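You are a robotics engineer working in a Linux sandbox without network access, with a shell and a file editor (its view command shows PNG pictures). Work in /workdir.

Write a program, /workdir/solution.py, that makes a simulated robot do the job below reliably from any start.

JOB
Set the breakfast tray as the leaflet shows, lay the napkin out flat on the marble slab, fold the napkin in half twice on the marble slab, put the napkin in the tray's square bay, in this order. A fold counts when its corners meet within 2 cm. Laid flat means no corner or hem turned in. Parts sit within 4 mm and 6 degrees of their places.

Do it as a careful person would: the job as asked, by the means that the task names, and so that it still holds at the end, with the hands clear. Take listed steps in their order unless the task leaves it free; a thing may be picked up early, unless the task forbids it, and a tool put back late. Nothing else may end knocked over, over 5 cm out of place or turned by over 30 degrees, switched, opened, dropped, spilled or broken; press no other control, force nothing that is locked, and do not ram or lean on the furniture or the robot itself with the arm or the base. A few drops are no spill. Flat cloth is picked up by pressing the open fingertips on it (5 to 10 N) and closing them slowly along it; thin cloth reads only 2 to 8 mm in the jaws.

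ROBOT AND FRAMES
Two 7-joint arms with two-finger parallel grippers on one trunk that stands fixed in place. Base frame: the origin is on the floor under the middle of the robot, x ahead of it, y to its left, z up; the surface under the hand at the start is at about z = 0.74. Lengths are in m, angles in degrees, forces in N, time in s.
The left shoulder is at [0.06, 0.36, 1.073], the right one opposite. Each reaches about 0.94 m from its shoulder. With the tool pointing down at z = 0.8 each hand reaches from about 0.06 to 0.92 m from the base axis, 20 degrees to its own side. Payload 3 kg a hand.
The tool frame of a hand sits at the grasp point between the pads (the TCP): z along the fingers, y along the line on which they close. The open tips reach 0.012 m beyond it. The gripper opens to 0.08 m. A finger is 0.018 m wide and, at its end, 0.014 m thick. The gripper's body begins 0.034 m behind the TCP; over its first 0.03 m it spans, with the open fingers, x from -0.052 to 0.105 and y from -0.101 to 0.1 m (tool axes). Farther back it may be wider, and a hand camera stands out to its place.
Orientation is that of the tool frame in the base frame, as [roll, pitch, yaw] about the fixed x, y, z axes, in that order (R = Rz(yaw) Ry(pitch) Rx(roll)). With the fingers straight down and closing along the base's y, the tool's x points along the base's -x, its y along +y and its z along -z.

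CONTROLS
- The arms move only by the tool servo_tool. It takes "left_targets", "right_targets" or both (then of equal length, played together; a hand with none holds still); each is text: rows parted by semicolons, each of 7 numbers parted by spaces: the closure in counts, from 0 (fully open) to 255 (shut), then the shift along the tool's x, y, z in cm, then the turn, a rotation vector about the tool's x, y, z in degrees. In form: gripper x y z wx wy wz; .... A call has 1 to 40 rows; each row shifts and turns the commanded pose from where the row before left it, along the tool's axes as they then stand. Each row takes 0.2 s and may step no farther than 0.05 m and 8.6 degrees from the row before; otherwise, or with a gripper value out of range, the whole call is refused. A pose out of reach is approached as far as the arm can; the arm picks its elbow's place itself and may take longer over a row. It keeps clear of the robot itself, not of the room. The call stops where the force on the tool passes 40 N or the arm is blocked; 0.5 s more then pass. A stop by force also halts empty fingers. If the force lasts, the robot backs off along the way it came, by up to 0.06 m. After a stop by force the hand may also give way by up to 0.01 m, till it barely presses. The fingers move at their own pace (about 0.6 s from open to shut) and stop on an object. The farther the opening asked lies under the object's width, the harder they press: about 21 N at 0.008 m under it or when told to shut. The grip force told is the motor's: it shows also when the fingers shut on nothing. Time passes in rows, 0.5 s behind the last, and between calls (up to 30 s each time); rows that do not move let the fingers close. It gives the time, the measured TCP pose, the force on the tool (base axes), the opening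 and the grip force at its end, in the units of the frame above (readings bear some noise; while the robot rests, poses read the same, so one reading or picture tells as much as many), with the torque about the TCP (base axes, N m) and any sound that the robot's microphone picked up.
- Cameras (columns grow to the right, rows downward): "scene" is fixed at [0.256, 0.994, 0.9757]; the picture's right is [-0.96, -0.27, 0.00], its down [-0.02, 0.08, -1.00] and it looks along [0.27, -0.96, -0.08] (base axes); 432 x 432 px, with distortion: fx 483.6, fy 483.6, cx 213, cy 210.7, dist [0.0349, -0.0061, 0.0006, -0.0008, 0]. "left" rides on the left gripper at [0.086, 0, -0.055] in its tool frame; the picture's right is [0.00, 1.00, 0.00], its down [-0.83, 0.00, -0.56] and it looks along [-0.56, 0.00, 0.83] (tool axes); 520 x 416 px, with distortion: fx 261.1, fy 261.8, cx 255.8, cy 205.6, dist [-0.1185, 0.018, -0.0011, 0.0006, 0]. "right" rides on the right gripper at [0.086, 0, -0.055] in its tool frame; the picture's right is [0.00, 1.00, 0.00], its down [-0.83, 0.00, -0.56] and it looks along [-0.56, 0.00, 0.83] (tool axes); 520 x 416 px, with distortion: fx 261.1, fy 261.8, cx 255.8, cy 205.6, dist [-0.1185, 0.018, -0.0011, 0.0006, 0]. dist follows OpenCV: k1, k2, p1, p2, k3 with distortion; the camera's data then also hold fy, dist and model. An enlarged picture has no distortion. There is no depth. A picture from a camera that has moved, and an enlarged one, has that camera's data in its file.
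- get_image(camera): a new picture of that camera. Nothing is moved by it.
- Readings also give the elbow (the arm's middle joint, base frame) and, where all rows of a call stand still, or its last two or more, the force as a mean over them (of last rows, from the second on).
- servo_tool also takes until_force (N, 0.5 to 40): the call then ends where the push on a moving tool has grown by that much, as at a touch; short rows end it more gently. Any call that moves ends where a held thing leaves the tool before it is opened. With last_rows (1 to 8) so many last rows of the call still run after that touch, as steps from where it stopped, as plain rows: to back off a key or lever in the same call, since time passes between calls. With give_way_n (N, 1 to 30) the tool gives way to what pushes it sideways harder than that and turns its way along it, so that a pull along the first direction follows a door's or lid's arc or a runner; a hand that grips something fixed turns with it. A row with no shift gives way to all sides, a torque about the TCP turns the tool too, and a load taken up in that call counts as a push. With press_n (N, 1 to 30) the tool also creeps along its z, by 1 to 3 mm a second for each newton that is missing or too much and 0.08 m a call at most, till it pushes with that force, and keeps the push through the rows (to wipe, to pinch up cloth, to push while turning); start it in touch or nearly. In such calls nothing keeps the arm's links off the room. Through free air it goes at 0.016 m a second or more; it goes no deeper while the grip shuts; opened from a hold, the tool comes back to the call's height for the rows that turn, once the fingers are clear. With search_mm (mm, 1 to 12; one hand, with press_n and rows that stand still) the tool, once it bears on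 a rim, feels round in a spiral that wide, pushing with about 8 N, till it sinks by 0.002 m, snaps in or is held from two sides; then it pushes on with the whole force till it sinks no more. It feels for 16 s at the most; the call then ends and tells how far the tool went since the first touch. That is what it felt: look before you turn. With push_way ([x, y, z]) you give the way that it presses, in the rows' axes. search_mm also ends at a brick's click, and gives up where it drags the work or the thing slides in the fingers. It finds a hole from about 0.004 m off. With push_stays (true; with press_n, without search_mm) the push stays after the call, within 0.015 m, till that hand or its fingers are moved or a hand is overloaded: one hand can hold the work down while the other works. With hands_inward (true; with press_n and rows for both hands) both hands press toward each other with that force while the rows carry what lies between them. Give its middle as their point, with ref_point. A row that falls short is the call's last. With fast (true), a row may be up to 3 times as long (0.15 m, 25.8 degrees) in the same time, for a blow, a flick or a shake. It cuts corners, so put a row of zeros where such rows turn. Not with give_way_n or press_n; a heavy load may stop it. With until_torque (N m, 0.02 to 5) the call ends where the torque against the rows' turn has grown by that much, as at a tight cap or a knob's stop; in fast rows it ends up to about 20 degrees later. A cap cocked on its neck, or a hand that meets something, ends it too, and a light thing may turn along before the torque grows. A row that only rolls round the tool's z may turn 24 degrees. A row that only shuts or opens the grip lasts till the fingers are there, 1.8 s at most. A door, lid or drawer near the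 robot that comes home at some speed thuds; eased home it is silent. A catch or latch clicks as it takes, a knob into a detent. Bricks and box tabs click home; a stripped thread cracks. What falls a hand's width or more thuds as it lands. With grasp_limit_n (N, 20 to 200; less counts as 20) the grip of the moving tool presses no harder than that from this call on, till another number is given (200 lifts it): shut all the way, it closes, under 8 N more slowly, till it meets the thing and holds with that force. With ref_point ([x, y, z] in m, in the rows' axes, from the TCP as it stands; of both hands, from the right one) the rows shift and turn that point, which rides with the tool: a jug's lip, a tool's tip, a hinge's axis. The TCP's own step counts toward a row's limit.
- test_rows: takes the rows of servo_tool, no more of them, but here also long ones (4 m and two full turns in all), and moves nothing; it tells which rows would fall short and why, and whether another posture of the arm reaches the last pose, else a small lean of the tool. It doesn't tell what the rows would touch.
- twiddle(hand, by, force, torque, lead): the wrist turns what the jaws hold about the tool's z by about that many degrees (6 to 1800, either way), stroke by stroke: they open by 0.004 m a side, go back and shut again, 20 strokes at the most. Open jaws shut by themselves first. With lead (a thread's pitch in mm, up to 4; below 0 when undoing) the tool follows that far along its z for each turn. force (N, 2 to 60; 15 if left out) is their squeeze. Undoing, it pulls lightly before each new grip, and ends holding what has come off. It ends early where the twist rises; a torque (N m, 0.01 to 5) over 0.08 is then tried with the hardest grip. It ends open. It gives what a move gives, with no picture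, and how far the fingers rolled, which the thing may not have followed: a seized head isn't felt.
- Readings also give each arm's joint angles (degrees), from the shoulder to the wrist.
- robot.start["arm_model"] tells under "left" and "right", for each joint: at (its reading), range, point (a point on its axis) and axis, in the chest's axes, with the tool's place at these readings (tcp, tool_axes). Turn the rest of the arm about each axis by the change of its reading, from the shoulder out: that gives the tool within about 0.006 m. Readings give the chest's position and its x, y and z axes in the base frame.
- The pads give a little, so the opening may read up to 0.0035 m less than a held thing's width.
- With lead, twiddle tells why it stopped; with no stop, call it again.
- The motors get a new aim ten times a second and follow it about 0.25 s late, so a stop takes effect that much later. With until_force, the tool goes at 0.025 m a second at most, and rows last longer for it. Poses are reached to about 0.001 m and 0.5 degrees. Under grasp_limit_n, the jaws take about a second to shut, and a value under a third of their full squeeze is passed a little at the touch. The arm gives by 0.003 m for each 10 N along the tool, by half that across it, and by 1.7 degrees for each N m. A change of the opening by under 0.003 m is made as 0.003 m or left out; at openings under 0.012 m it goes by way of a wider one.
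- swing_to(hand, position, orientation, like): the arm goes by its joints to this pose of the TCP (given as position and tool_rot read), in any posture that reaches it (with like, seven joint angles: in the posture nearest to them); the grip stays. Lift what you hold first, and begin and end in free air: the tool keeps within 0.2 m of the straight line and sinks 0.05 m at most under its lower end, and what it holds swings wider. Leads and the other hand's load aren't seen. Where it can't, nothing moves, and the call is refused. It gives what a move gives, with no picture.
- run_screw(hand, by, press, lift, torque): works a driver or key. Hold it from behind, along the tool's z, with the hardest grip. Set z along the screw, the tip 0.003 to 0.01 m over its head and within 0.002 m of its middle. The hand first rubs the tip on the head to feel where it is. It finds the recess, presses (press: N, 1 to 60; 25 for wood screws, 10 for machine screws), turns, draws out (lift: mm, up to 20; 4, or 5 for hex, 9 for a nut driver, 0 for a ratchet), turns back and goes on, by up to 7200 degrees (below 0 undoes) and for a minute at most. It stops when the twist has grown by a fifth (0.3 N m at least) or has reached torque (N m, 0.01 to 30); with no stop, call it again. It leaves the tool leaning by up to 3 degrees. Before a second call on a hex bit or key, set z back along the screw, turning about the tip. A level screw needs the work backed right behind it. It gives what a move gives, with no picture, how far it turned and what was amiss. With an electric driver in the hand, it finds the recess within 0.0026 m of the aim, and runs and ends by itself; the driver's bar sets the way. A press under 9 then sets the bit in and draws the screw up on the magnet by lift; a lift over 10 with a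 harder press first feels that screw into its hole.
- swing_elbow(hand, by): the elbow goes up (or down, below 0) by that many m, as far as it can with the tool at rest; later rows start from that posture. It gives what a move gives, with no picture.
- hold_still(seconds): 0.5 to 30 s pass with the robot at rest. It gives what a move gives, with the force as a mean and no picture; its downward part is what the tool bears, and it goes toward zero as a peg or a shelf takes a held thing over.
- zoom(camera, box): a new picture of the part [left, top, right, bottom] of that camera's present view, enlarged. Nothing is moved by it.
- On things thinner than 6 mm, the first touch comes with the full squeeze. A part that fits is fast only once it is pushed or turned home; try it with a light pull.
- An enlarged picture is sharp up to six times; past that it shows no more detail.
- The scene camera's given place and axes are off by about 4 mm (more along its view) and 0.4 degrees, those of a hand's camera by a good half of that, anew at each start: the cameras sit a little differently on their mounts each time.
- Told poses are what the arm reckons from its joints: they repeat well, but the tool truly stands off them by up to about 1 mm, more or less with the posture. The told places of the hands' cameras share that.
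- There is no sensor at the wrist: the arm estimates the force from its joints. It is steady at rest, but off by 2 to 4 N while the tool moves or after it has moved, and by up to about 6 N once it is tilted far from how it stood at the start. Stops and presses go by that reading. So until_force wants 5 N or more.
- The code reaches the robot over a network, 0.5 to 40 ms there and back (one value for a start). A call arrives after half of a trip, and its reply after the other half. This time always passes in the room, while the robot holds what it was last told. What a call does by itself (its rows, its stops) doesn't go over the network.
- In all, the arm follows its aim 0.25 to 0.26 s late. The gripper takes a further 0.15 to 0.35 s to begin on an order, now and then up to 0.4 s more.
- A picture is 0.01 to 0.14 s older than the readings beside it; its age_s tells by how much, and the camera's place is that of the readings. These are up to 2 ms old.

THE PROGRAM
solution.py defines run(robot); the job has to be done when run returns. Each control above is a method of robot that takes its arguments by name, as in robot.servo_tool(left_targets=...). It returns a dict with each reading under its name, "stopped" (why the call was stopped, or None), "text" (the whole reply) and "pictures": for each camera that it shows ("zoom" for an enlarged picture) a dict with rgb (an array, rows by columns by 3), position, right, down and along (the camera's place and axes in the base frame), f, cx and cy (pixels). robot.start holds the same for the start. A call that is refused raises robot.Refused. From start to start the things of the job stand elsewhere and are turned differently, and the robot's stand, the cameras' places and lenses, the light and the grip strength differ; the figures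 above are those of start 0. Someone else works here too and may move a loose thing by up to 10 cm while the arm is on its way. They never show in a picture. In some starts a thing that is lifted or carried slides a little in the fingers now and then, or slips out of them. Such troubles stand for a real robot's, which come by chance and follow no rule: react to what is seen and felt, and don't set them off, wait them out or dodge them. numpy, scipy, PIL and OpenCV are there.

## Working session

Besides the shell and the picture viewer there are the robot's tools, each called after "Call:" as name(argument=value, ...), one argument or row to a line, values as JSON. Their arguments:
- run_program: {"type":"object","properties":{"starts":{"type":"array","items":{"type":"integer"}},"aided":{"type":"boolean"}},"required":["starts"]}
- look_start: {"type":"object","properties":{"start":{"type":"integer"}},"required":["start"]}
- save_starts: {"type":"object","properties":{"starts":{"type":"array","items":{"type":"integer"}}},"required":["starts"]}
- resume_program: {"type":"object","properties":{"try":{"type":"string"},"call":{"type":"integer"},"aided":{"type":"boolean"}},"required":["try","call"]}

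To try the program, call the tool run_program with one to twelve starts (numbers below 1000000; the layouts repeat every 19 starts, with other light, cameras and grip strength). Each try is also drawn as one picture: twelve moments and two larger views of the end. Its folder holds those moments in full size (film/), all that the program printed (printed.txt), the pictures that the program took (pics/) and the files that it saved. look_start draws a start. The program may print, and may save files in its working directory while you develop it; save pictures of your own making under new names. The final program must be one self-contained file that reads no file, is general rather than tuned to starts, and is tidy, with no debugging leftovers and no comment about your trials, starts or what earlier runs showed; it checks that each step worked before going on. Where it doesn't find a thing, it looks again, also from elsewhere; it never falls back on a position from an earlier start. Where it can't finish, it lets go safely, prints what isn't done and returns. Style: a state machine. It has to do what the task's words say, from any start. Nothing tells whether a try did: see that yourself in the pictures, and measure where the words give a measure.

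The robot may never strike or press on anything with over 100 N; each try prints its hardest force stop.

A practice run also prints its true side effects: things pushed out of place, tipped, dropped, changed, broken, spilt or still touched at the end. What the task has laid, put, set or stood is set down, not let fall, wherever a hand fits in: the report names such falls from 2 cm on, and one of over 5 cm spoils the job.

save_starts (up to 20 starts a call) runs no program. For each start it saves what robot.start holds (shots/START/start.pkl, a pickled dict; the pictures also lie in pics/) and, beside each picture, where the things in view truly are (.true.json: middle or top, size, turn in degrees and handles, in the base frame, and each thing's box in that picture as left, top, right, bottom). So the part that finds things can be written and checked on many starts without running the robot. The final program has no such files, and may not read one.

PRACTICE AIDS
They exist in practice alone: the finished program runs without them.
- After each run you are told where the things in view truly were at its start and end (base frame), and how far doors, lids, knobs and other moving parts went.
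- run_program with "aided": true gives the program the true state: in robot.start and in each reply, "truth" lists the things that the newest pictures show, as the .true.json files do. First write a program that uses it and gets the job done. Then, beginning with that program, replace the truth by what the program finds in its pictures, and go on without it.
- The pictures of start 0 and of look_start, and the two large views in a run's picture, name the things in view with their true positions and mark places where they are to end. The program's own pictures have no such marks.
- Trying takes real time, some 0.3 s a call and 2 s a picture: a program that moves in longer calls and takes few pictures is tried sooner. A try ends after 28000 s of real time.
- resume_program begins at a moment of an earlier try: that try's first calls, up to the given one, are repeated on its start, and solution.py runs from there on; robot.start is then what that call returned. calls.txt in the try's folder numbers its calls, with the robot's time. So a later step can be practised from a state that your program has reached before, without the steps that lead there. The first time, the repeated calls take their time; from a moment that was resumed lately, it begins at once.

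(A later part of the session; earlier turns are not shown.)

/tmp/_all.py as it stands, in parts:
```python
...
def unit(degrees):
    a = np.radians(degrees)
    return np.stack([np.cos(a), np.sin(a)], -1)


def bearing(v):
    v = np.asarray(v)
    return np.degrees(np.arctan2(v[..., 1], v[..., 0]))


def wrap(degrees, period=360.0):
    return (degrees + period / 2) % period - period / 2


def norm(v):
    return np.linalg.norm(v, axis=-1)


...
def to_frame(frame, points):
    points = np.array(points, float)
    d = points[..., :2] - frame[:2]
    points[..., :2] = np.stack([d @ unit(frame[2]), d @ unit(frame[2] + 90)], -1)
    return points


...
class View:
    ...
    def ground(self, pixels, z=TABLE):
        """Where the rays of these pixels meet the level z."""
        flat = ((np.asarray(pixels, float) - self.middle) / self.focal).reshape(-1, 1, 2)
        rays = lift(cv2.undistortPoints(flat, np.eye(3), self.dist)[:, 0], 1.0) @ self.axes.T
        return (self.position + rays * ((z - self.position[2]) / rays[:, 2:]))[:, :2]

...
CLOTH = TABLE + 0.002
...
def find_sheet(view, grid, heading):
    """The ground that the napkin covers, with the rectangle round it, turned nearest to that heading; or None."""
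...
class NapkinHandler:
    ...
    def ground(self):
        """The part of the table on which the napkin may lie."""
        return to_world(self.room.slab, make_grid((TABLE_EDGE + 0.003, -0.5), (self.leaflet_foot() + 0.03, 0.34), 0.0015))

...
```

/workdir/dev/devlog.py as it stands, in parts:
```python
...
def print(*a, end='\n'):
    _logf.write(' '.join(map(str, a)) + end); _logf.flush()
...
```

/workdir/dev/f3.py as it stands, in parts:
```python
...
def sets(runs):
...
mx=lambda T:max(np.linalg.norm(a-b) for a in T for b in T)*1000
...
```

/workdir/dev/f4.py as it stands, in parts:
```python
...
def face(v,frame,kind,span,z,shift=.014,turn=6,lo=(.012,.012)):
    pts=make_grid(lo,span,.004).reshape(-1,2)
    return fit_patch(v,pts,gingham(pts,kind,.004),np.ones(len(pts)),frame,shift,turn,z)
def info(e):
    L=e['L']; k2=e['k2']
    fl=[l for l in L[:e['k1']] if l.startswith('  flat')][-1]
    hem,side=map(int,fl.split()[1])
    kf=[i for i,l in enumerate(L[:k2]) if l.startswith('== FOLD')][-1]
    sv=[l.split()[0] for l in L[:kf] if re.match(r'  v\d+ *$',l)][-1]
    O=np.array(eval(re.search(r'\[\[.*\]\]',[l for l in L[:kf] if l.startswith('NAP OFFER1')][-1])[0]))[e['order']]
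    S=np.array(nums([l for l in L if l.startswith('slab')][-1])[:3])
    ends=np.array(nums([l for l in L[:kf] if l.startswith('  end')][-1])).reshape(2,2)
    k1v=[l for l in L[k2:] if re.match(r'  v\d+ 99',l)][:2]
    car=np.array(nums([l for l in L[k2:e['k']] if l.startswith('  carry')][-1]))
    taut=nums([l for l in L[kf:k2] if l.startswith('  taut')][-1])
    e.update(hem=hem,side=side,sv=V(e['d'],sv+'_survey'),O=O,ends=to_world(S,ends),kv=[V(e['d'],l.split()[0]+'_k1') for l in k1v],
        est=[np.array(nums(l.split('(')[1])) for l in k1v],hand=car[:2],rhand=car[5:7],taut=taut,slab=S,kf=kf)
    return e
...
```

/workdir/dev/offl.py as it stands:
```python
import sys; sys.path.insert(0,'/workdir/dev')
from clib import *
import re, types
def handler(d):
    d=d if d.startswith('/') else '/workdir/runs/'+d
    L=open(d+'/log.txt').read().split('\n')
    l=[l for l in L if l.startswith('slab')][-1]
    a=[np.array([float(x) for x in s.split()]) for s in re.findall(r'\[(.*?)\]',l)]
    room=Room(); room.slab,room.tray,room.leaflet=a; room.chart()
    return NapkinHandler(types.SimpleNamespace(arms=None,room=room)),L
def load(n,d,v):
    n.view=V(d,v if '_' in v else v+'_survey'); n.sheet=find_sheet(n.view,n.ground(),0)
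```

```bash
cd /workdir; cat > dev/f6.py <<'E'
from f4 import *
import pickle
R=[]
for e in sets(sys.argv[1:]):
    if mx(e['F'])>60: continue
    info(e); hem,side=e['hem'],e['side']; F=e['F']; L=e['L']
    near,s1=face(e['sv'],np.array([*e['ends'][0],-90]),(side,hem),(.15,.12),CLOTH+.002,lo=(.03,.012))
    far,s2=face(e['kv'][0],np.array([*e['est'][0][:2],180]),(1-hem,side),(.085,.11),CLOTH+.002)
    S=e['slab']; n=to_frame(S,near[:2]); en=to_frame(S,e['ends'][0])
    def A(p,a,b): return np.array(eval(re.search(r'\[\[.*\]\]',[l for l in L[a:b] if l.startswith(p)][-1])[0]))[e['order']]
    E=A('NAP end',e['k2'],e['k']); sh=A('NAP shut',e['kf'],e['k2'])
    r=dict(name=e['d'][-12:],depP=-.242-n[0],depO=-.242-en[0],latP=n[1]-en[1],tx=F[2,0]-e['hand'][0],ox=F[3,0]-e['hand'][0],ty=F[2,1]-e['hand'][1],oy=F[3,1]-e['hand'][1],
      bx=F[1,0]-far[0],by=F[1,1]-far[1],cx=F[0,0]-far[0],cy=F[0,1]-far[1],fx=e['est'][0][0]-far[0],fy=e['est'][0][1]-far[1],ez=E[2,2]-.766,eoz=E[3,2]-.766,ey=E[2,1]-e['hand'][1],eoy=E[3,1]-e['hand'][1],
      z0=e['O'][2,2]-.74,out=e['taut'][1]-e['taut'][0],hx=e['hand'][0]-far[0],hy=e['hand'][1]-far[1],nang=(near[2]+90-S[2])/1000,fang=wrap(far[2]-180-S[2])/1000)
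    R.append(r)
pickle.dump(R,open('/tmp/f6.pkl','wb'))
K=[k for k in R[0] if k!='name']; X=np.array([[r[k] for k in K] for r in R])*1000
print(' '*12,*['%4s'%k for k in K])
for r,x in zip(R,X): print(r['name'],*['%4.0f'%v for v in x])
print('mean        ',*['%4.0f'%v for v in X.mean(0)]); print('sd          ',*['%4.1f'%v for v in X.std(0)])
C=np.corrcoef(X.T)
for k in ('tx','ox','ty','oy','bx','cx','cy'): print('%12s'%k,*['%4.0f'%(v*100) for v in C[K.index(k)]])
E
cd dev; python3 f6.py 056 057 058 059
```

```text
             depP depO latP   tx   ox   ty   oy   bx   by   cx   cy   fx   fy   ez  eoz   ey  eoy   z0  out   hx   hy nang fang
056_start194   -9    1   -4   32   24    9    6    7    2    2    8    3   -5    4   -2   11   10   11    5  -18  -20   -1   -3
056_start195    3   -1   -5   26   26   13   14    3    3    1    7   -1    3    2    1    9   13   14    5  -18  -14    2   -0
056_start197   -6    2   -1   27   21   17   14    9   -0    9    2    0    1   -1   -3   17   13    6    3  -20  -19    0    0
056_start198   -9    1   -1   30   19   17   19    9    1   12    0    3    1    0   -9   17   19    7    4  -18  -17   -1   -1
056_start202   -0    2   -3   25   27   18   17   11   -1    5    2   -1    5   -3    0   19   15    9    4  -21  -12    1   -1
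056_start204   -1    3   -5   26   19   17   16    5    2    8   -4    1    2    3   -3   15   17    3    5  -20  -16    0   -1
056_start206   -6    1   -0   27   21   16   12    8    0   10   -5    1    1   -2   -4   15   12    7    5  -17  -16    1    3
056_start208   -3    3    3   29   29   14   13    5   -2    2   -3    1   -0    2    3   12   11    9    7  -21  -16    1   -0
057_start190    7    6   -4   24   19   18   19    3    2    5   -1    4    2    0   -2   18   17    4    5  -19  -14    1   -0
057_start198    0    7   -6   32   18   16   21    6    2    9   -6    9   -2    5   -6   13   20    2    5  -16  -18    0    1
057_start202    6    7   -7   29   26   17   18    7    1    3   -1    0    0    4    1   14   17    1    6  -24  -15   -0    0
057_start205    3    7    4   31   19   21   20   11    5   15  -12    6    0    9    0   16   17   -3    6  -16  -18    2    2
057_start206    3    9   -6   35   29    9    6    6    1    7   -4   -1    3   12    8    6    3   -2    7  -27  -13    2    1
057_start207   -0   10    5   42   25   -2   18    3    1   11   -7    3   -1   15    2    1   22   12    7  -22  -17   -1    0
057_start208    3    9   -1   42   33   11   -4    4    0   -2   -4    5   -3   18    7    9   -5   -7    6  -21  -19   -0    1
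058_start190    1    3   -3   22   10   22   22    5    3    7   -6    6    0   -1  -12   21   20    2    4  -14  -19   -0    1
058_start191   -4    3   -2   26   21   17   16    4    3    6    3    3   -0    3   -2   15   17   -2    5  -15  -18    1    2
058_start194   -7    1   -1   28   22   11    7    4    3   -3    7    2   -3    5    1   11    8   11    6  -17  -18    0   -2
058_start195   -1    1   -3   28   20   12   16    5    3    7    3    5   -4    1   -5   12   16    6    4  -15  -23   -0   -3
058_start196   -4    6   -1   27   21   20   20    6    1    8    2    1    2    3   -3   18   19    7    4  -21  -16   -1    1
058_start200   -3    1  -11   28   20   13   13    5    2    7   -4    5   -4    4   -5   12   13    6    5  -14  -21    1    2
058_start203   -3    2   15   30   13   22   18    6    6   11   -1    8   -2    2   -6   19   12    8    5  -11  -21   -1    1
058_start205   -6    2    0   31   19   15   13    7    5    7    5   -3    6    2   -7   13   13    5    4  -22  -13   -1   -1
058_start207   -1    5   -3   26   25   13   11    5    2    2    4    1    0    1    2   12   13    7    5  -22  -17    1   -1
059_start300    5    8   -3   29   18   19   19    2    4    3    0    1    0    5   -2   17   19    3    5  -23  -17   -1    1
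059_start301   -8    3    1   27   17   21   20    5    3    9    1    3   -0    3   -5   18   19    9    4  -17  -19   -0    1
059_start302    5    4   -2   28   29   15   15    3    1   -2    7    9   -0    5    5   14   13    0    6  -11  -17   -0    0
059_start303   -6    2    1   29   31   17    5   -8   -3    6    4    1   -0    2    5   17    4   12    4  -16  -19    0    1
059_start304   -6    2   -5   22    2   19   12    1    5    4    1    4    0   -2  -13   17    8   14    4  -14  -18    0    0
059_start305  -10   -1   -5   19   18   12    8    4    1   -3    3    5   -1   -3   -2   11    8   11    5  -12  -18   -1   -1
059_start306    1    2   -2   30   23   16   18    9    0   11   -1    2    4    5    1   13   17   -2    6  -17  -13    2    1
059_start308  -10    3   -2   28   18   13    9    7    0    4    5    3   -4    0   -7   14   13   12    4  -17  -22   -1    0
059_start309   -4    3    0   21   20    5   20   -0    5    1    2   -0   -1   -9   -3    6   22    9    7  -20  -17    1    0
059_start310   -4    2   -3   32   24   16   20   15   -1   19   -6    6   -3    0   -4   15   19    6    6  -13  -19    1    1
059_start311    4   10   -3   29   19   22   21   -4    6    7   -7   11  -10    7   -3   17   20    9    5  -14  -29   -0    3
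mean           -2    4   -2   29   21   15   15    5    2    6   -0    3   -0    3   -2   14   14    6    5  -18  -18    0    0
sd            4.8  3.0  4.2  4.7  5.8  5.0  5.7  4.0  2.2  4.9  4.7  3.2  3.0  5.0  4.7  4.2  5.8  5.1  0.9  3.9  3.1  0.9  1.4
          tx   23   55   27  100   49  -37  -25   15  -16   26  -33    8  -13   86   44  -44  -22  -34   40  -32   -3   -9    9
          ox   27   21   -2   49  100  -42  -42    0  -63  -21   11  -28    9   43   89  -44  -35  -25   49  -41   26   22   -8
          ty   11   -7    5  -37  -42  100   41    9   21   30  -16   26    8  -24  -39   94   19  -17  -56   32  -16    8   41
          oy   25   15   11  -25  -42   41  100   20   35   54  -35   24    8  -29  -46   39   93   -3  -16   15   -2    9   31
          bx  -12  -20    1   15    0    9   20  100  -12   46  -17  -11   31   -4  -17   11   18  -26    3   -7   32   20  -10
          cx   -5    8   26   26  -21   30   54   46    2  100  -58   16    9    5  -33   29   47  -12  -19   12   -7   21   42
          cy  -39  -53  -10  -33   11  -16  -35  -17   -6  -58  100  -36   14  -37    4   -4  -24   41  -32    2   14  -29  -62
```

```bash
cd /workdir; cat > dev/f7.py <<'E'
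from f4 import *
import pickle
R={r['name']:r for r in pickle.load(open('/tmp/f6.pkl','rb'))}
D=[]
for e in sets(sys.argv[1:]):
    if mx(e['F'])>60: continue
    r=R[e['d'][-12:]]; S=e['S']
    S=e['F'] if S is None else np.stack([S[:,1],-S[:,0],S[:,2]],1)
    D.append((e['F'],S,r))
def ev(fn,zs=1):
    best=None
    for ox in np.arange(-.008,.0081,.001):
      for oy in np.arange(-.008,.0081,.001):
        g=np.array([[mx((T+np.outer([0,0,1,1],[*(fn(r)+[ox,oy]),0]))*[1,1,zs]) for T in (F,S)] for F,S,r in D]).max(1)
        c=np.mean(1/(1+np.exp(-(g-19)/2)))
        if best is None or c<best[0]: best=(c,ox*1000,oy*1000,(g>20).sum(),g.mean(),np.sort(g)[-10:].round())
    return best
print('now',np.sort([max(mx(F),mx(S)) for F,S,r in D])[-12:].round())
for nm,fn in (('const',lambda r:np.zeros(2)),('far',lambda r:-np.array([r['fx'],r['fy']])),('far+lat/2',lambda r:-np.array([r['fx'],r['fy']+r['latP']/2])),
   ('hand',lambda r:-np.array([r['hx']+.018,r['hy']+.018])),('hand-dep',lambda r:-np.array([r['hx']+.018+.3*r['depP'],r['hy']+.018]))):
    print(nm,ev(fn)); print('   flat',ev(fn,0))
E
cd dev; python3 f7.py 056 057 058 059
```

```text
now [19. 21. 21. 22. 23. 23. 24. 24. 25. 28. 32. 36.]
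const (np.float64(0.3533425739649715), np.float64(2.0), np.float64(4.0), np.int64(9), np.float64(17.055561249610502), array([19., 21., 22., 24., 24., 25., 25., 28., 32., 36.]))
   flat (np.float64(0.2978758900632194), np.float64(1.0000000000000009), np.float64(4.0), np.int64(7), np.float64(15.7338586286799), array([18., 19., 20., 21., 21., 22., 24., 25., 26., 37.]))
far (np.float64(0.318120696579646), np.float64(2.999999999999999), np.float64(2.0), np.int64(7), np.float64(16.349268076977), array([19., 19., 20., 20., 21., 24., 25., 28., 33., 39.]))
   flat (np.float64(0.26289786256561304), np.float64(4.0), np.float64(2.0), np.int64(5), np.float64(15.25829670603117), array([18., 18., 18., 18., 19., 21., 22., 26., 27., 38.]))
far+lat/2 (np.float64(0.3206523097864433), np.float64(4.0), np.float64(1.0000000000000009), np.int64(7), np.float64(16.467573092332263), array([19., 19., 19., 21., 22., 24., 25., 28., 34., 37.]))
   flat (np.float64(0.2663049033886608), np.float64(4.0), np.float64(1.0000000000000009), np.int64(6), np.float64(15.27789860789548), array([17., 18., 18., 19., 21., 21., 22., 27., 28., 36.]))
hand (np.float64(0.3259561637236881), np.float64(2.0), np.float64(4.0), np.int64(7), np.float64(16.566461092807906), array([19., 20., 20., 21., 24., 25., 28., 28., 30., 38.]))
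   flat (np.float64(0.26964351181593016), np.float64(1.0000000000000009), np.float64(2.999999999999999), np.int64(5), np.float64(15.258411120889315), array([18., 18., 19., 19., 20., 21., 23., 27., 28., 38.]))
hand-dep (np.float64(0.32789070506185297), np.float64(1.0000000000000009), np.float64(2.999999999999999), np.int64(8), np.float64(16.491025558107687), array([19., 19., 21., 22., 24., 25., 26., 28., 31., 39.]))
   flat (np.float64(0.2756048860613506), np.float64(1.0000000000000009), np.float64(2.999999999999999), np.int64(6), np.float64(15.336488375537987), array([18., 19., 19., 19., 21., 21., 24., 26., 28., 38.]))
```

```bash
cd /workdir; cat > dev/f8.py <<'E'
import sys,glob,re,numpy as np,pickle
def arr(l): return np.array(eval(re.search(r'\[\[.*\]\]',l)[0]))
nums=lambda s:[float(x) for x in re.findall(r'-?\d+\.?\d*(?:e-?\d+)?',s)]
R=[]
for d in sorted(x for a in sys.argv[1:] for x in glob.glob('/workdir/runs/%s_*'%a)):
    L=open(d+'/log.txt').read().split('\n'); S=np.array(nums([l for l in L if l.startswith('slab')][-1])[:3])
    for i,l in enumerate(L):
        if l.startswith('== FOLD '):
            j=next((k for k in range(i+1,len(L)) if L[k].startswith('==')),len(L)); blk=L[i+1:j]
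            g=lambda p:[x for x in blk if x.startswith(p)]
            if not g('NAP FOLD1') or '[[' not in g('NAP FOLD1')[0]: continue
            O=arr([x for x in L[:i] if x.startswith('NAP') and '[[' in x][-1]); U=arr(g('NAP under')[0]); H=arr(g('NAP shut')[0]); K=arr(g('NAP k1')[0]); E=arr(g('NAP end')[-1]); F=arr(g('NAP FOLD')[0])
            top=np.argsort(-K[:,2])[:2]; bot=np.argsort(-K[:,2])[2:]
            top=top[np.argsort(-K[top,1])]; bot=bot[np.argsort(-K[bot,1])]
            car=[nums(x) for x in g('  carry')]; taut=nums(g('  taut')[0])
            ends=np.array(nums([x for x in L[:i] if x.startswith('  end')][-1])).reshape(2,2)
            for s,h in enumerate(('left','right')):
                sg=1-2*s; t,b=top[s],bot[s]
                it=[np.array(nums(re.findall(r'\[(.*?)\]',x)[0])) if '[' in x else np.full(3,np.nan) for x in g('  intool '+h)]
                hand=np.array(car[-1][5*s:5*s+2]); h0=car[0][5*s+1]
                R.append(dict(name=d[-12:].replace('_start',' ')+h[0],idx=t/1000,over=S[0]-.225-O[t,0],depO=-.242-ends[s,0],droop=O[t,2]-.74,lat=sg*(O[t,1]-h0),ux=S[0]-.225-U[t,0],uz=U[t,2]-.74,uy=sg*(U[t,1]-h0),
                  sx=it[0][0]/1000,sz=it[0][2]/1000,tx=it[1][0]/1000,tz=it[1][2]/1000,w=car[0][5*s+4]*10,out=taut[1]-taut[0],lx=F[t,0]-hand[0],ly=sg*(F[t,1]-hand[1]),lz=F[t,2]-.74,bz=F[b,2]-.74,gap=np.linalg.norm(F[t]-F[b])))
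K=[k for k in R[0] if k!='name']; X=np.array([[r[k] for k in K] for r in R])*1000
o=np.argsort(X[:,K.index('sx')])
print(' '*8,*['%4s'%k for k in K])
for i in o: print(R[i]['name'],*['%4.0f'%v for v in X[i]])
print('mean    ',*['%4.0f'%v for v in np.nanmean(X,0)]); print('sd      ',*['%4.1f'%v for v in np.nanstd(X,0)])
C=np.corrcoef(X[~np.isnan(X).any(1)].T)
for k in ('sx','sz','lx','ly','lz','gap'): print('%8s'%k,*['%4.0f'%(v*100) for v in C[K.index(k)]])
E
python3 dev/f8.py 057 058 059
```

```text
          idx over depO droop  lat   ux   uz   uy   sx   sz   tx   tz    w  out   lx   ly   lz   bz  gap
058 208r    3   15   -3   10    9  -11   27   -8   -8    4   -8    4   22   13   20   -9    2    1    8
059 303r    2   21    2   -1   13   -1   30   -4   -6   -5   -6   -4   19   13   42  -10    4    6   14
059 311r    2   19    3   -6   13    4   33  -13   -5  -13   -4  -13   19   12   39   -3    5    9   16
058 201l    3   15    1    6   12   -4   30   -2   -3   -5   -3   -5   22   10   26    5    7    5    8
057 203l    3   14    2   -4   11   -3   24    1   -1    3   -1    4   21    6   20    3    6    9   14
059 309l    3   -1    1  -10    3   -3   11    4    1    6    2    6   22    8   14   -3   11    1   20
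057 203r    1   16    1  -11   16   10   31    4    3  -13    3  -13   19    9   33   -1    4    2   14
057 195l    1   24    1   -9   14   14   29    4    4  -12    3  -12   18    8   30    3    5    2   10
059 300r    1   19   -2   -6   14    9   30    5    5  -10    5  -10   19    7   27    5    3    1    4
057 205l    1   19    1   -6   15   11   31    7    5  -12    6  -12   16   13   29    8    1    1    6
057 192l    0   18    2   -4   13   11   25    6    5   -9    5   -9   18    8   29    6   13    4   10
057 190l    3   14   -4    3    5   -2   14    6    6    5    6    5   16    5   22    1    9    5    5
058 195l    0   21    1   -6   13    8   29    6    6   -8    5   -7   18    9   26    5    8    8    6
058 196r    1   14    4  -13   14    4   31    6    7  -12    7  -12   18    7   29    9   10    9    1
057 207r    1   18    2  -13   18    8   36    7    7  -15    7  -15   20   13   34   -5    4    1   11
059 310r    1   17    1   -8   15    7   29    9    7  -10    7  -11   19    9   31    3    7    6    6
058 203r    1   22    2   -1   16    6   32    8    8  -12    7  -11   19    9   32   -1    2    3    9
059 311l    3   18   -1   -9   15   14   24    8    8   -9    7   -8   19   12   27    6   12    1   12
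059 303l    1   14    1  -12   13    9   25    9    8   -9    8   -9   19   13   29   -4   12    1   19
057 203r    0   12   -3    3   13    6   20   11    8   -2    8   -2   19    6   24    2   18    3   17
058 201r    0   16    1   -2   14    3   31    7    8   -8    8   -8   20   10   31    2   12    1   14
058 190r    1   22    0   -6   17    5   34    6    9  -11    8  -11   19    5   30    9    7    4   11
057 205r    2   13    1  -14   16    5   31   12    9  -14    9  -14   20   13   30    2   11    1   19
057 207l    2    8    1  -12   15    5   22   12   10   -8   13   -2  102   13   24    9   23    1   25
057 208l    0   16   -2    1   13    3   27    9   10   -4   10   -4   18    6   30    4    7    8    8
058 205r    1   16    1   -9   17    6   31    9   10  -10   10  -11   20    9   29    8    2    1    2
058 207l    0   19    4   -5   15    8   29   10   11  -10   10  -10   18    8   28   11    8    2    7
059 305l    0   12   -1   -2   14    1   23   11   11   -4   10   -4   18    5   29    5   11    3   10
057 198r    1   13   -2   -6   17    4   25   13   11   -7   11   -7   19    7   26    8   14    9   11
059 302l    3   18   -1    4   14    5   25    9   11   -3   10   -3   19    8   28    3   10    1   10
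059 306r    1   16   -1   -8   18    7   27   14   11   -9   11   -8   20    9   27    8    5    3    2
058 205l    0   17    2   -8   17    2   33    8   11   -9   10   -9   20    9   26   11   12    1   16
057 190r    2   16    1  -13   15    7   26   13   11   -8   11   -8   16    5   29   11   10    8    5
058 191l    0   10   -2   -2   15    1   22   11   11   -3   12   -2   18    4   26   10    2    1    2
059 302r    0   22    0   -1   11   10   23   10   12   -3   11   -3   18    8   28   10    9    5    8
059 309r    2   12    3  -14   17    4   26   14   12  -11   12  -11   18    8   31    8    4    1    4
059 304r    1   17   -1   -5   15    3   27   11   12   -7   12   -7   19    6   32    6    4    2    6
057 201r    1   16   -1    0   17    5   27   12   12   -6   12   -7   18    6   32   10    5    4   12
058 203l    2   13   -1   -9   14    4   22   13   12   -3   12   -2   17    9   25    9   12    5   10
059 301r    1   12    2  -10   17    4   28   12   12  -10   12   -9   18    6   29    8   11   10    1
057 202l    0   20    3   -7   17   11   26   13   12   -7   12   -7   16    6   31    7    7    7    1
059 306l    0   18    3    0   14    8   24   13   13   -6   12   -5   17    9   28    9    1    1    3
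059 310l    0   18    3   -8   17   10   27   11   13   -8   12   -8   19    9   30   14    7    7    6
057 203l    2    6    1  -14   14    3    7   15   13   13   12   12   23    9    6   11   13    5   25
057 196r    1   12    0   -7   16    3   26   12   13   -7   12   -6   16    5   28   12   10    8    2
057 206l    0   13    0   -4   14    4   25   11   13   -2   13   -2   17    5   28   11    9    1   11
059 308r    1   11   -1   -5   18    4   23   15   13   -6   13   -6   18    6   29   15    6   10   11
058 208l    2   22   -0   -1   12    2   28   15   14   -6   15   -6   20   13   29    7    1    1    4
058 200r    1   16    0   -8   18    9   26   14   14   -9   14   -8   18    5   33   14    9    7    5
057 202r    1   18   -0   -8   17   10   27   13   14   -8   14   -8   16    6   32   18    2    1    5
057 206r    1   15    1   -9   20    6   28   13   14   -9   14   -9   17    5   31   15    2    1    5
058 191r    1   13    1   -8   18    5   26   14   14   -8   14   -8   18    4   30   15    8    7    1
057 195r    2   20   -1   -7   18   14   23   15   14   -8   14   -8   18    8   27   13   12    8    9
058 194r    1   11   -4   -4   18    3   23   14   14   -5   14   -5   18    7   27   13    8   10   14
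057 196l    0   12    0   -4   16    4   23   13   15   -3   15   -3   16    5   26   13    8    6    3
057 192r    3   13   -1   -5   18    6   23   16   15   -4   15   -3   18    8   27    8    4    4    3
058 196l    0   13    2   -6   18    6   25   14   15   -4   15   -4   16    7   28   13    8    5    6
058 194l    0    6    0  -12   18    4   26   13   15   -7   15   -7   18    7   27    8   15    1   15
059 301l    0   11    2   -4   17    4   20   16   15    1   16    1   16    6   26   13    9    2    9
059 308l    0    4   -1  -12   17   -6   22   15   16   -0   16   -0   18    6   28    9   14    2   13
058 207r    1   18    1   -7   20    9   26   17   16   -8   16   -8   18    8   33   12    1    1    5
058 200l    0   17    1   -4   20    7   26   16   16   -4   17   -3   18    5   32   12   10    7    7
059 305r    1   13    1   -8   19    7   24   17   16   -7   16   -7   18    5   28   16    9    7   12
057 198l    0   15   -1   -1   18    6   21   16   16   -3   17   -2   17    7   28   15   10    8   12
058 195r    1   15    1  -14   19   12   22   17   17   -5   17   -5   18    9   27   13   15    1   14
059 304l    2   14   -1   -9   16    3   13   19   17   -2   17   -2   19    6   24   13   16    1   18
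057 208r    1   15   -3   -3   19    8   22   17   17   -4   17   -4   18    6   25   18    9    7   11
058 190l    2   21   -1   -5   16    9   21   17   18   -3   18   -2   16    5   28   10   14    1   19
059 300l    0   19    1   -5   22   13   24   18   18   -6   18   -5   19    7   26   17   10    2   11
057 201l    2   16   -1   -3   20   12   17   19   19   -2   18   -2   18    6   30   10    8    2   13
mean        1   15    0   -6   15    6   25   10   10   -6   10   -6   20    8   28    8    8    4   10
sd        1.0  4.4  1.7  4.9  3.2  4.7  5.1  5.9  5.7  4.9  5.7  4.9 10.0  2.5  4.7  6.1  4.5  3.0  5.6
      sx  -39  -14  -14  -26   67   39  -34   96  100    7  100    6   -9  -52   -4   81   25   -2  -11
      sz   23  -49  -39   34  -39  -49  -82   11    7  100    7   99   -3  -25  -71    5   24    3   28
      lx  -25   53   25   -0   37   29   69  -14   -4  -71   -5  -72  -16    7  100  -12  -35    6  -31
      ly  -35   -9   -5  -21   62   35  -26   76   81    5   81    6   -5  -58  -12  100   14   20  -23
      lz   -4  -42  -13  -25   -2    1  -44   27   25   24   26   28   39   -9  -35   14  100    8   59
     gap   21  -31  -10  -16  -15  -11  -34   -7  -11   28   -9   30   39   28  -31  -23   59  -20  100
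```

```bash
cd /workdir; cat > dev/f9.py <<'E'
from f4 import *
def arr(l): return np.array(eval(re.search(r'\[\[.*\]\]',l)[0]))
R=[]
for d in sorted(x for a in sys.argv[1:] for x in glob.glob('/workdir/runs/%s_*'%a)):
    L=open(d+'/log.txt').read().split('\n'); S=np.array(nums([l for l in L if l.startswith('slab')][-1])[:3])
    for i,l in enumerate(L):
        if l.startswith('== FOLD '):
            j=next((k for k in range(i+1,len(L)) if L[k].startswith('==')),len(L)); blk=L[i+1:j]
            g=lambda p:[x for x in blk if x.startswith(p)]
            if not g('NAP FOLD1') or '[[' not in g('NAP FOLD1')[0]: continue
            hem,side=map(int,[x for x in L[:i] if x.startswith('  flat')][-1].split()[1])
            K=arr(g('NAP k1')[0]); F=arr(g('NAP FOLD')[0])
            top=np.argsort(-K[:,2])[:2]; bot=np.argsort(-K[:,2])[2:]
            top=top[np.argsort(-K[top,1])]; bot=bot[np.argsort(-K[bot,1])]
            vl=[x for x in blk if re.match(r'  v\d+ 99',x)]
            sv=V(d,[x.split()[0] for x in L[j:] if re.match(r'  v\d+ *$',x)][0]+'_survey')
            for s,h in enumerate(('left','right')):
                sg=np.array([1,1-2*s]); t,b=top[s],bot[s]
                est=np.array(nums(vl[s].split('(')[1])); est2=np.array(nums(vl[2+s].split('(')[1]))
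                kind=((1-side,hem),(1-hem,1-side))[s]; tk=((side,hem),(1-hem,side))[s]
                sp=((.085,.11),(.11,.085))[s]
                P,sc=face(V(d,vl[s].split()[0]+'_k1'),np.array([*est[:2],(180,90)[s]]),kind,sp,CLOTH-.001,lo=(.015,.015))
                T,st=face(sv,np.array([*est[:2],(180,90)[s]]),tk,(.11,.11),CLOTH+.002,shift=.016)
                r=dict(name=d[-12:].replace('_start',' ')+h[0],sc=sc/10,st=st/10,kz=K[b,2]-.74,fz=F[b,2]-.74)
                for nm,v in (('e',est[:2]-P[:2]),('l',est2[:2]-P[:2]),('k',K[b,:2]-P[:2]),('b',F[b,:2]-P[:2]),('T',T[:2]-P[:2]),('t',F[t,:2]-T[:2]),('g',F[t,:2]-F[b,:2])):
                    r[nm+'x'],r[nm+'y']=v*sg
                R.append(r)
K=[k for k in R[0] if k!='name']; X=np.array([[r[k] for k in K] for r in R])*1000
print(' '*8,*['%4s'%k for k in K])
for i in range(len(R)): print(R[i]['name'],*['%4.0f'%v for v in X[i]])
print('mean    ',*['%4.0f'%v for v in np.nanmean(X,0)]); print('sd      ',*['%4.1f'%v for v in np.nanstd(X,0)])
C=np.corrcoef(X.T)
for k in ('bx','by','gx','gy'): print('%8s'%k,*['%4.0f'%(v*100) for v in C[K.index(k)]])
c=lambda k:X[:,K.index(k)]
for a in 'xy': print(a,'now',c('g'+a).mean(),c('g'+a).std(),'pattern',(c('g'+a)-c('e'+a)).mean(),(c('g'+a)-c('e'+a)).std())
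E
cd dev; python3 f9.py 057 058 059
```

```text
           sc   st   kz   fz   ex   ey   lx   ly   kx   ky   bx   by   Tx   Ty   tx   ty   gx   gy
057 190l   61   92    7    5    4    0   10    2   -2   -5    5   -4    5   -3    2   -4    2   -3
057 190r   77   91   13    8    4   -1    8   -5   -6   -2    5    2    6    1    2   -0    4   -1
057 192l   75   85    5    4    3   -4    5    1   -2   -2    2   -1    5    2    2   -4    5   -1
057 192r   67   92    5    4    1   -2    0    8    2    0    6   -1    3   -1    2    2   -2    2
057 195l   64   91    2    2    2    0   -0    4   -2   -2   -1   -1    5   -2    3   -1    9   -2
057 195r   64   88   13    8    3   -4    7   -0   -8   -2    1    2    7    4    1    1    7    4
057 196l   75   87    9    6    2   -2    6    3   -0   -4    5   -3    3   -3    2    2    0    2
057 196r   76   91   10    8    0   -2   -2    4   -1   -4    4   -2    4    1    2   -1    1    1
057 198l   71   86   14    8    0    4   10    7   -4   -7   10   -3    3    8    3   -0   -4   11
057 198r   67   93   11    9    0   -2    0    7   -8   -2   -4   -2    6   -6   -1    1    9   -3
057 201l   71   82    1    2    3   -2    0    6   -4    0   -1   -1    3   -3    7    3   11    1
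057 201r   69   90    8    4    3   -3    1    5   -3   -3    0   -0    8    1    4   -3   12   -1
057 202l   53   88    9    7   -1    1    1   13   -4   -3    5   -2    2    0    2   -2   -1    1
057 202r   55   89    1    1   -1   -2   -4    4    2   -2    6    1    5    3    2    3    1    5
057 203l   39   74    3    5   -4    3   -1    6   -3   -5   -2   -4   -1    9  -20    2  -19   15
057 203r   66   91    5    2    2   -2    3    2   -2   -5   -2   -5    9   -3    3   -2   14   -1
057 203l   79   87    9    9   -4    3    5    0   -2   -2    5    2   -1   10   -7  -10  -14   -2
057 203r   68   91    5    3    0   -6    5    1   -9   -9   -5   -9    6   -6   -2   -3    9   -0
057 205l   65   83    1    1   -1    2    3    7   -2    0    2    2    3   11    2   -3    3    5
057 205r   65   93    5    1    6   -3    7    4   -4   -1   -4    0   11   -5    1    3   16   -2
057 206l   72   88    5    1    3   -6    1    1   -3   -5   -0   -5    5   -2    3   -2    8    1
057 206r   74   91    5    1    2   -4    2    3   -2    3    3    5    5    1    3    2    5   -2
057 207l   42   82    8    1   -7    0   -2    3  -10   -7   -5   -9    3    3  -10    1   -2   12
057 207r   65   84    1    1    2   -2    6    2   -1   -5    5   -4    8   -7    4   -5    7   -8
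057 208l   74   84   13    8    3   -5    6    2   -4   -6    4   -5   11   -6   -0   -3    6   -5
057 208r   68   85   14    7   -1   -2   -3    9   -6   -5    2   -2    3    5    1    4    2   11
058 190l   77   84    6    1    9  -11    8    5   -9   -7    0   -9    9   -0    3   -1   12    8
058 190r   68   90    8    4    4   -8    3   -2   -5   -3   -3   -1    3    3    5   -3   11   -0
058 191l   72   84    3    1    0    1    7    0    0   -2    4   -2    1   -1    2    1   -1    2
058 191r   75   92   10    7    1   -6    4   -4    1   -6    4   -3    1   -2    3   -0    0    1
058 194l   57   89    6    1    1   -5    2    4   -5   -2   -4   -2    4    1   -3   -1    5    1
058 194r   47   87   21   10   -3   -3   -2    9  -11   -6    7   -4    2    7    1    1   -5   13
058 195l   69   89   13    8    2    0   -2   12   -0   -2    4    4   -0   10    1   -1   -3    5
058 195r   23   90    5    1   11   16   13   31    3   28   11   34   13   31   -2    2    0   -1
058 196l   68   83   11    5    2   -3    4    1   -3   -6    2   -4    0   -0    3    1    1    5
058 196r   78   91   10    9   -0   -0   -0   -0   -0   -0   -0   -0   -1    0    1   -2    0   -1
058 200l   70   92   12    7    1   -3   -2    8   -6   -7    2   -5    4    0    2   -0    4    5
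058 200r   75   93   15    7    4   -8    3   -0   -2   -4    7    1   10   -2    1    2    5   -1
058 201l   77   78    5    5   -2    3    4    1    1    2    4    5   -5    1    2   -0   -7   -4
058 201r   63   89    1    1   -2    0   -2    5   -3    3   -2    2    2   -0    1   -5    5   -7
058 203l   65   81    5    5   -4    2   -3    8   -4    4    1    3   -4    9    1    0   -5    6
058 203r   74   94    5    3    1   -2   -3    3   -4   -3   -3   -2    1   -6    4   -1    8   -5
058 205l   62   85    1    1    0   -3   -3    6   -8   -7   -7   -6   -0    4   -0   -0    6   10
058 205r   60   90    1    1    1   -1    6    2    3    0    5    0    2    1    2    1   -1    2
058 207l   74   85    8    2    1   -8    5   -8   -4   -2   -4   -1    1    1   -1   -2    3    0
058 207r   56   89    2    1   -2   -4    6    0    0   -2    6   -1    1    2    3    2   -2    5
058 208l   44   84    1    1    1    0    3    7    0    1    3    2    4    6    1   -1    2    3
058 208r   51   87    3    1    3   -3    4    4   -2   -2    1   -1    6    2   -6  -11   -1   -8
059 300l   70   87    5    2    1   -2   14    1   -4   -1    4    2   -2    9    3    0   -3    7
059 300r   69   91    1    1   -2   -1    1    3   -1   -2   -1   -2    2   -3    1    1    3   -0
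059 301l   68   85    6    2    3   -3    0    6   -2   -4    2   -4   -0    0    3    1    1    5
059 301r   75   88   11   10    1   -4   -2    5   -2   -2    2   -2    1   -1    2   -1    1   -0
059 302l   69   91    4    1   -3    2   -4    8   -2    3   -2    3   -2   -2    2   -0    2   -5
059 302r   78   88    6    5    4   -4   16   -5   -3   -3   12   -2    5    5    1   -3   -6    4
059 303l   48   89    1    1   -3    0   -7    3   -6    0  -11   -3    2   -8   -0   -4   12   -9
059 303r   56   83    7    6    3   -1   26   -4   -5   -2   25   -2   -7    4   24  -18   -7  -12
059 304l   79   78    5    1    2   -3    7   -6   -7   -9   -2   -9   -1    0    2    0    3    9
059 304r   69   87    4    2   -1   -2   -1    3   -3   -2   -0   -2    0   -3    5   -3    5   -3
059 305l   72   89    6    3    3   -5    4    0   -3   -4    1   -5    6   -7    1   -1    6   -3
059 305r   71   92    9    7   -3   -0   -3    9   -0   -5    2   -3   -5    7    3    1   -3   11
059 306l   71   84    7    1    1    2    6    6   -2    2    2    2   -1    6    1   -2   -2    2
059 306r   49   91    5    3   -1    2   -7    7   -1    2    2    2    1   -1    0    3   -1   -0
059 308l   64   90    5    2    2   -3    2    6   -3   -3    3   -4    6   -2    1    1    3    3
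059 308r   66   88   20   10   -3   -2   -3    6  -12   -3    9   -2   -1    4    3    2   -7    8
059 309l   67   76    5    1    2   -1    2    4   -0    1    2    3    0    4  -11  -12  -13  -11
059 309r   62   91    1    1   -5    2   -2    6   -6    4   -3    3   -3    7    1   -1    1    3
059 310l   75   90    9    7    3   -3   11   -3   -1   -4    6   -1   -0    3    3    0   -3    5
059 310r   73   94   10    6   -2   -0    1   -1   -2   -3   -2   -1    2   -6    2    0    5   -4
059 311l   64   77    2    1   -2    2    2    6   -2   -1    0    1   -4    7    5   -2    1    5
059 311r   55   88   18    9    2   -3   -1    4  -13   -6   -2   -0   10   -5    2   -2   14   -7
mean       66   87    7    4    1   -2    3    4   -3   -2    2   -1    3    1    1   -1    2    1
sd       10.6  4.4  4.7  3.0  3.0  3.7  5.4  5.3  3.3  4.7  4.9  5.3  4.1  5.8  4.8  3.6  6.5  5.7
      bx   -2   -4   27   33   23   20   60    5   26   17  100   27   -8   39   43  -24  -50   -1
      by  -37    9  -10   -9   25   68   14   57   42   94   27  100   10   66   -3    7  -17  -21
      gx   13   42   -9  -23   41  -41  -14   -7  -26  -13  -50  -17   60  -53   33   16  100  -29
      gy   -8  -23   19   12  -25    1  -14   17  -20  -26   -1  -21  -22   42  -22   58  -29  100
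x now 1.9714285714285698 6.474061274637046 pattern 1.1777142857142835 5.927900657406594
y now 1.2428571428571433 5.6503747392431904 pattern 2.8302857142857176 6.709098081055641
```

```bash
cd /workdir; cat > dev/f10.py <<'E'
from f4 import *
from offl import handler
R=[]
for e in sets(sys.argv[1:]):
    if mx(e['F'])>60: continue
    info(e); hem,side=e['hem'],e['side']; L=e['L']; F1=e['F1']
    n,_=handler(e['d'])
    k=[i for i,l in enumerate(L[:e['k']]) if l.startswith('NAP FOLD1')][-1]
    v=V(e['d'],[x.split()[0] for x in L[k:] if re.match(r'  v\d+ *$',x)][0]+'_survey')
    sh=find_sheet(v,n.ground(),-90)
    A=face(v,np.array([*F1[2,:2],180]),(side,hem),(.13,.13),CLOTH+.002,shift=.016)[0]
    B=face(v,np.array([*F1[1,:2],90]),(1-hem,side),(.13,.13),CLOTH+.002,shift=.016)[0]
    ax=unit(bearing(B[:2]-A[:2])); mid=(A[:2]+B[:2])/2; out=unit(bearing(ax)+90)
    h=(sh.frame[:2]-mid)@ax
    r=dict(h=h,len=norm(B[:2]-A[:2])-.32,size=sh.size[0]-.32,wid=sh.size[1]-.16,near=(F1[2:,:2].mean(0)-A[:2])@ax,far=(F1[:2,:2].mean(0)-B[:2])@ax,to=(F1[3,:2]-A[:2])@ax,bo=(F1[0,:2]-B[:2])@ax,
       nl=(F1[3,:2]-A[:2])@out,fl=(F1[0,:2]-B[:2])@out,edge=(sh.frame[:2]-mid)@out+sh.size[1]/2,ang=wrap(bearing(ax)-sh.frame[2])/1000*5.6)
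    R.append(r); print(e['d'][-12:],*['%4.0f'%(x*1000) for x in r.values()])
K=list(R[0]); X=np.array([[r[k] for k in K] for r in R])*1000
print(' '*12,*['%4s'%k for k in K]);print('mean        ',*['%4.0f'%v for v in np.nanmean(X,0)]); print('sd          ',*['%4.1f'%v for v in np.nanstd(X,0)])
C=np.corrcoef(X.T)
for k in ('near','far','to','bo','nl','fl'): print('%12s'%k,*['%4.0f'%(v*100) for v in C[K.index(k)]])
E
cd dev; python3 f10.py 056 057 058 059
```

```text
056_start194    1    0   10    5    1   -3    1   -8   -3    5    8   -7
056_start195   -1    0   13    5    3   -2    2   -3   -6    4    5   -2
056_start197   -1   -1   12    3    2    3    1    3   -5    5    3    0
056_start198    1   -0   12    3    4    2    8    3    1    0    3    1
056_start202   -1   -1   10    4    4    1   -0   -4   -2    1    3   -3
056_start204   -0   -0    9    4    3    2    4    2   -1   -5    4   -0
056_start206   -1   -0   10    4    3    4    2    5   -5   -4    3    2
056_start208    6    2   10    2    5   -4    3   -6   -4   30   19  -35
057_start190   -2    1   12    4    3    0    1    1    0   -1    3   -1
057_start198    2   -0   13    5    6    3   11    4    7  -10    5    1
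057_start202    0   -0   10    1    2    1    3   -2    3    2    3    5
057_start205   -1    1   15    4    5    4    8    5   -1  -15    4    1
057_start206    1   -1   10    4    2    4    3    5   -5   -2    3    3
057_start207    1   -3   10    4    4   -2   10    3   -8   -2    4    1
057_start208   -1   -2    9    5    1   -1   -2   -7   -6   -1    3    2
058_start190    1   -2   15    3    5   -3    9   -3   -9   -6    3    0
058_start191    1   -0   10    2   -0   -0    1   -1    3    3    3   -1
058_start194    0   -0   10    3    2   -5    2  -11   -7    6    3    1
058_start195   -1    0   10    5    3    3    6    3    4   -1    5    2
058_start196    1    0   10    4    1   -1    4   -1    2    1    4   -0
058_start200    0    0   10    4    3    2    5    3   -2   -3    4    0
058_start203    2   -1   15    2    2    2    5    4    6   -4    2    1
058_start205    1    1   15    2    5    0   10   -1   -6    3    4    1
058_start207    1   -2    9    2    1    1    1   -2   -4    5    3   -1
059_start300    2   -1   12    2    3    1    7    1    6   -2    4    4
059_start301    0   -1   10    4    1   -0    4   -0    3    1    3    1
059_start302    0    1   12    3   -2   -5   -5   -7    0    7    6   -5
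059_start303   14  -37   16    6   -1   22   -6   28  -11    3    5   -5
059_start304    1   -2   12    4    4   -1    8    0   -1   -0    6    8
059_start305   -0   -1   12    5   -1   -4   -3  -10   -5    6    4   -1
059_start306    1   -2    9    3    3    3    4    3    3    2    2   -0
059_start308    0    0   12    7    0   -2    2   -6   -2   10    7   -4
059_start309    1    0   13    2    6   -2    1   -4    2    0    2    3
059_start310    1    1   10    3    2    2    5    4    7   -3    4    3
059_start311    1   -1   14    2    3    1    6    4    4  -11    2    2
                h  len size  wid near  far   to   bo   nl   fl edge  ang
mean            1   -1   11    4    2    1    3    0   -1    1    4   -1
sd            2.7  6.3  1.9  1.4  1.9  4.4  3.9  6.6  4.7  7.2  2.9  6.5
        near  -14   27   20  -22  100   -3   75    8   12  -28    4    3
         far   65  -81   33   18   -3  100  -13   95   -9  -27  -20   12
          to  -19   36   17  -18   75  -13  100    7   27  -41   -4   22
          bo   62  -73   41   11    8   95    7  100    2  -37  -21   16
          nl  -21   38   -9  -35   12   -9   27    2  100  -30  -15   25
          fl   27   -1  -28   -7  -28  -27  -41  -37  -30  100   73  -76
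```

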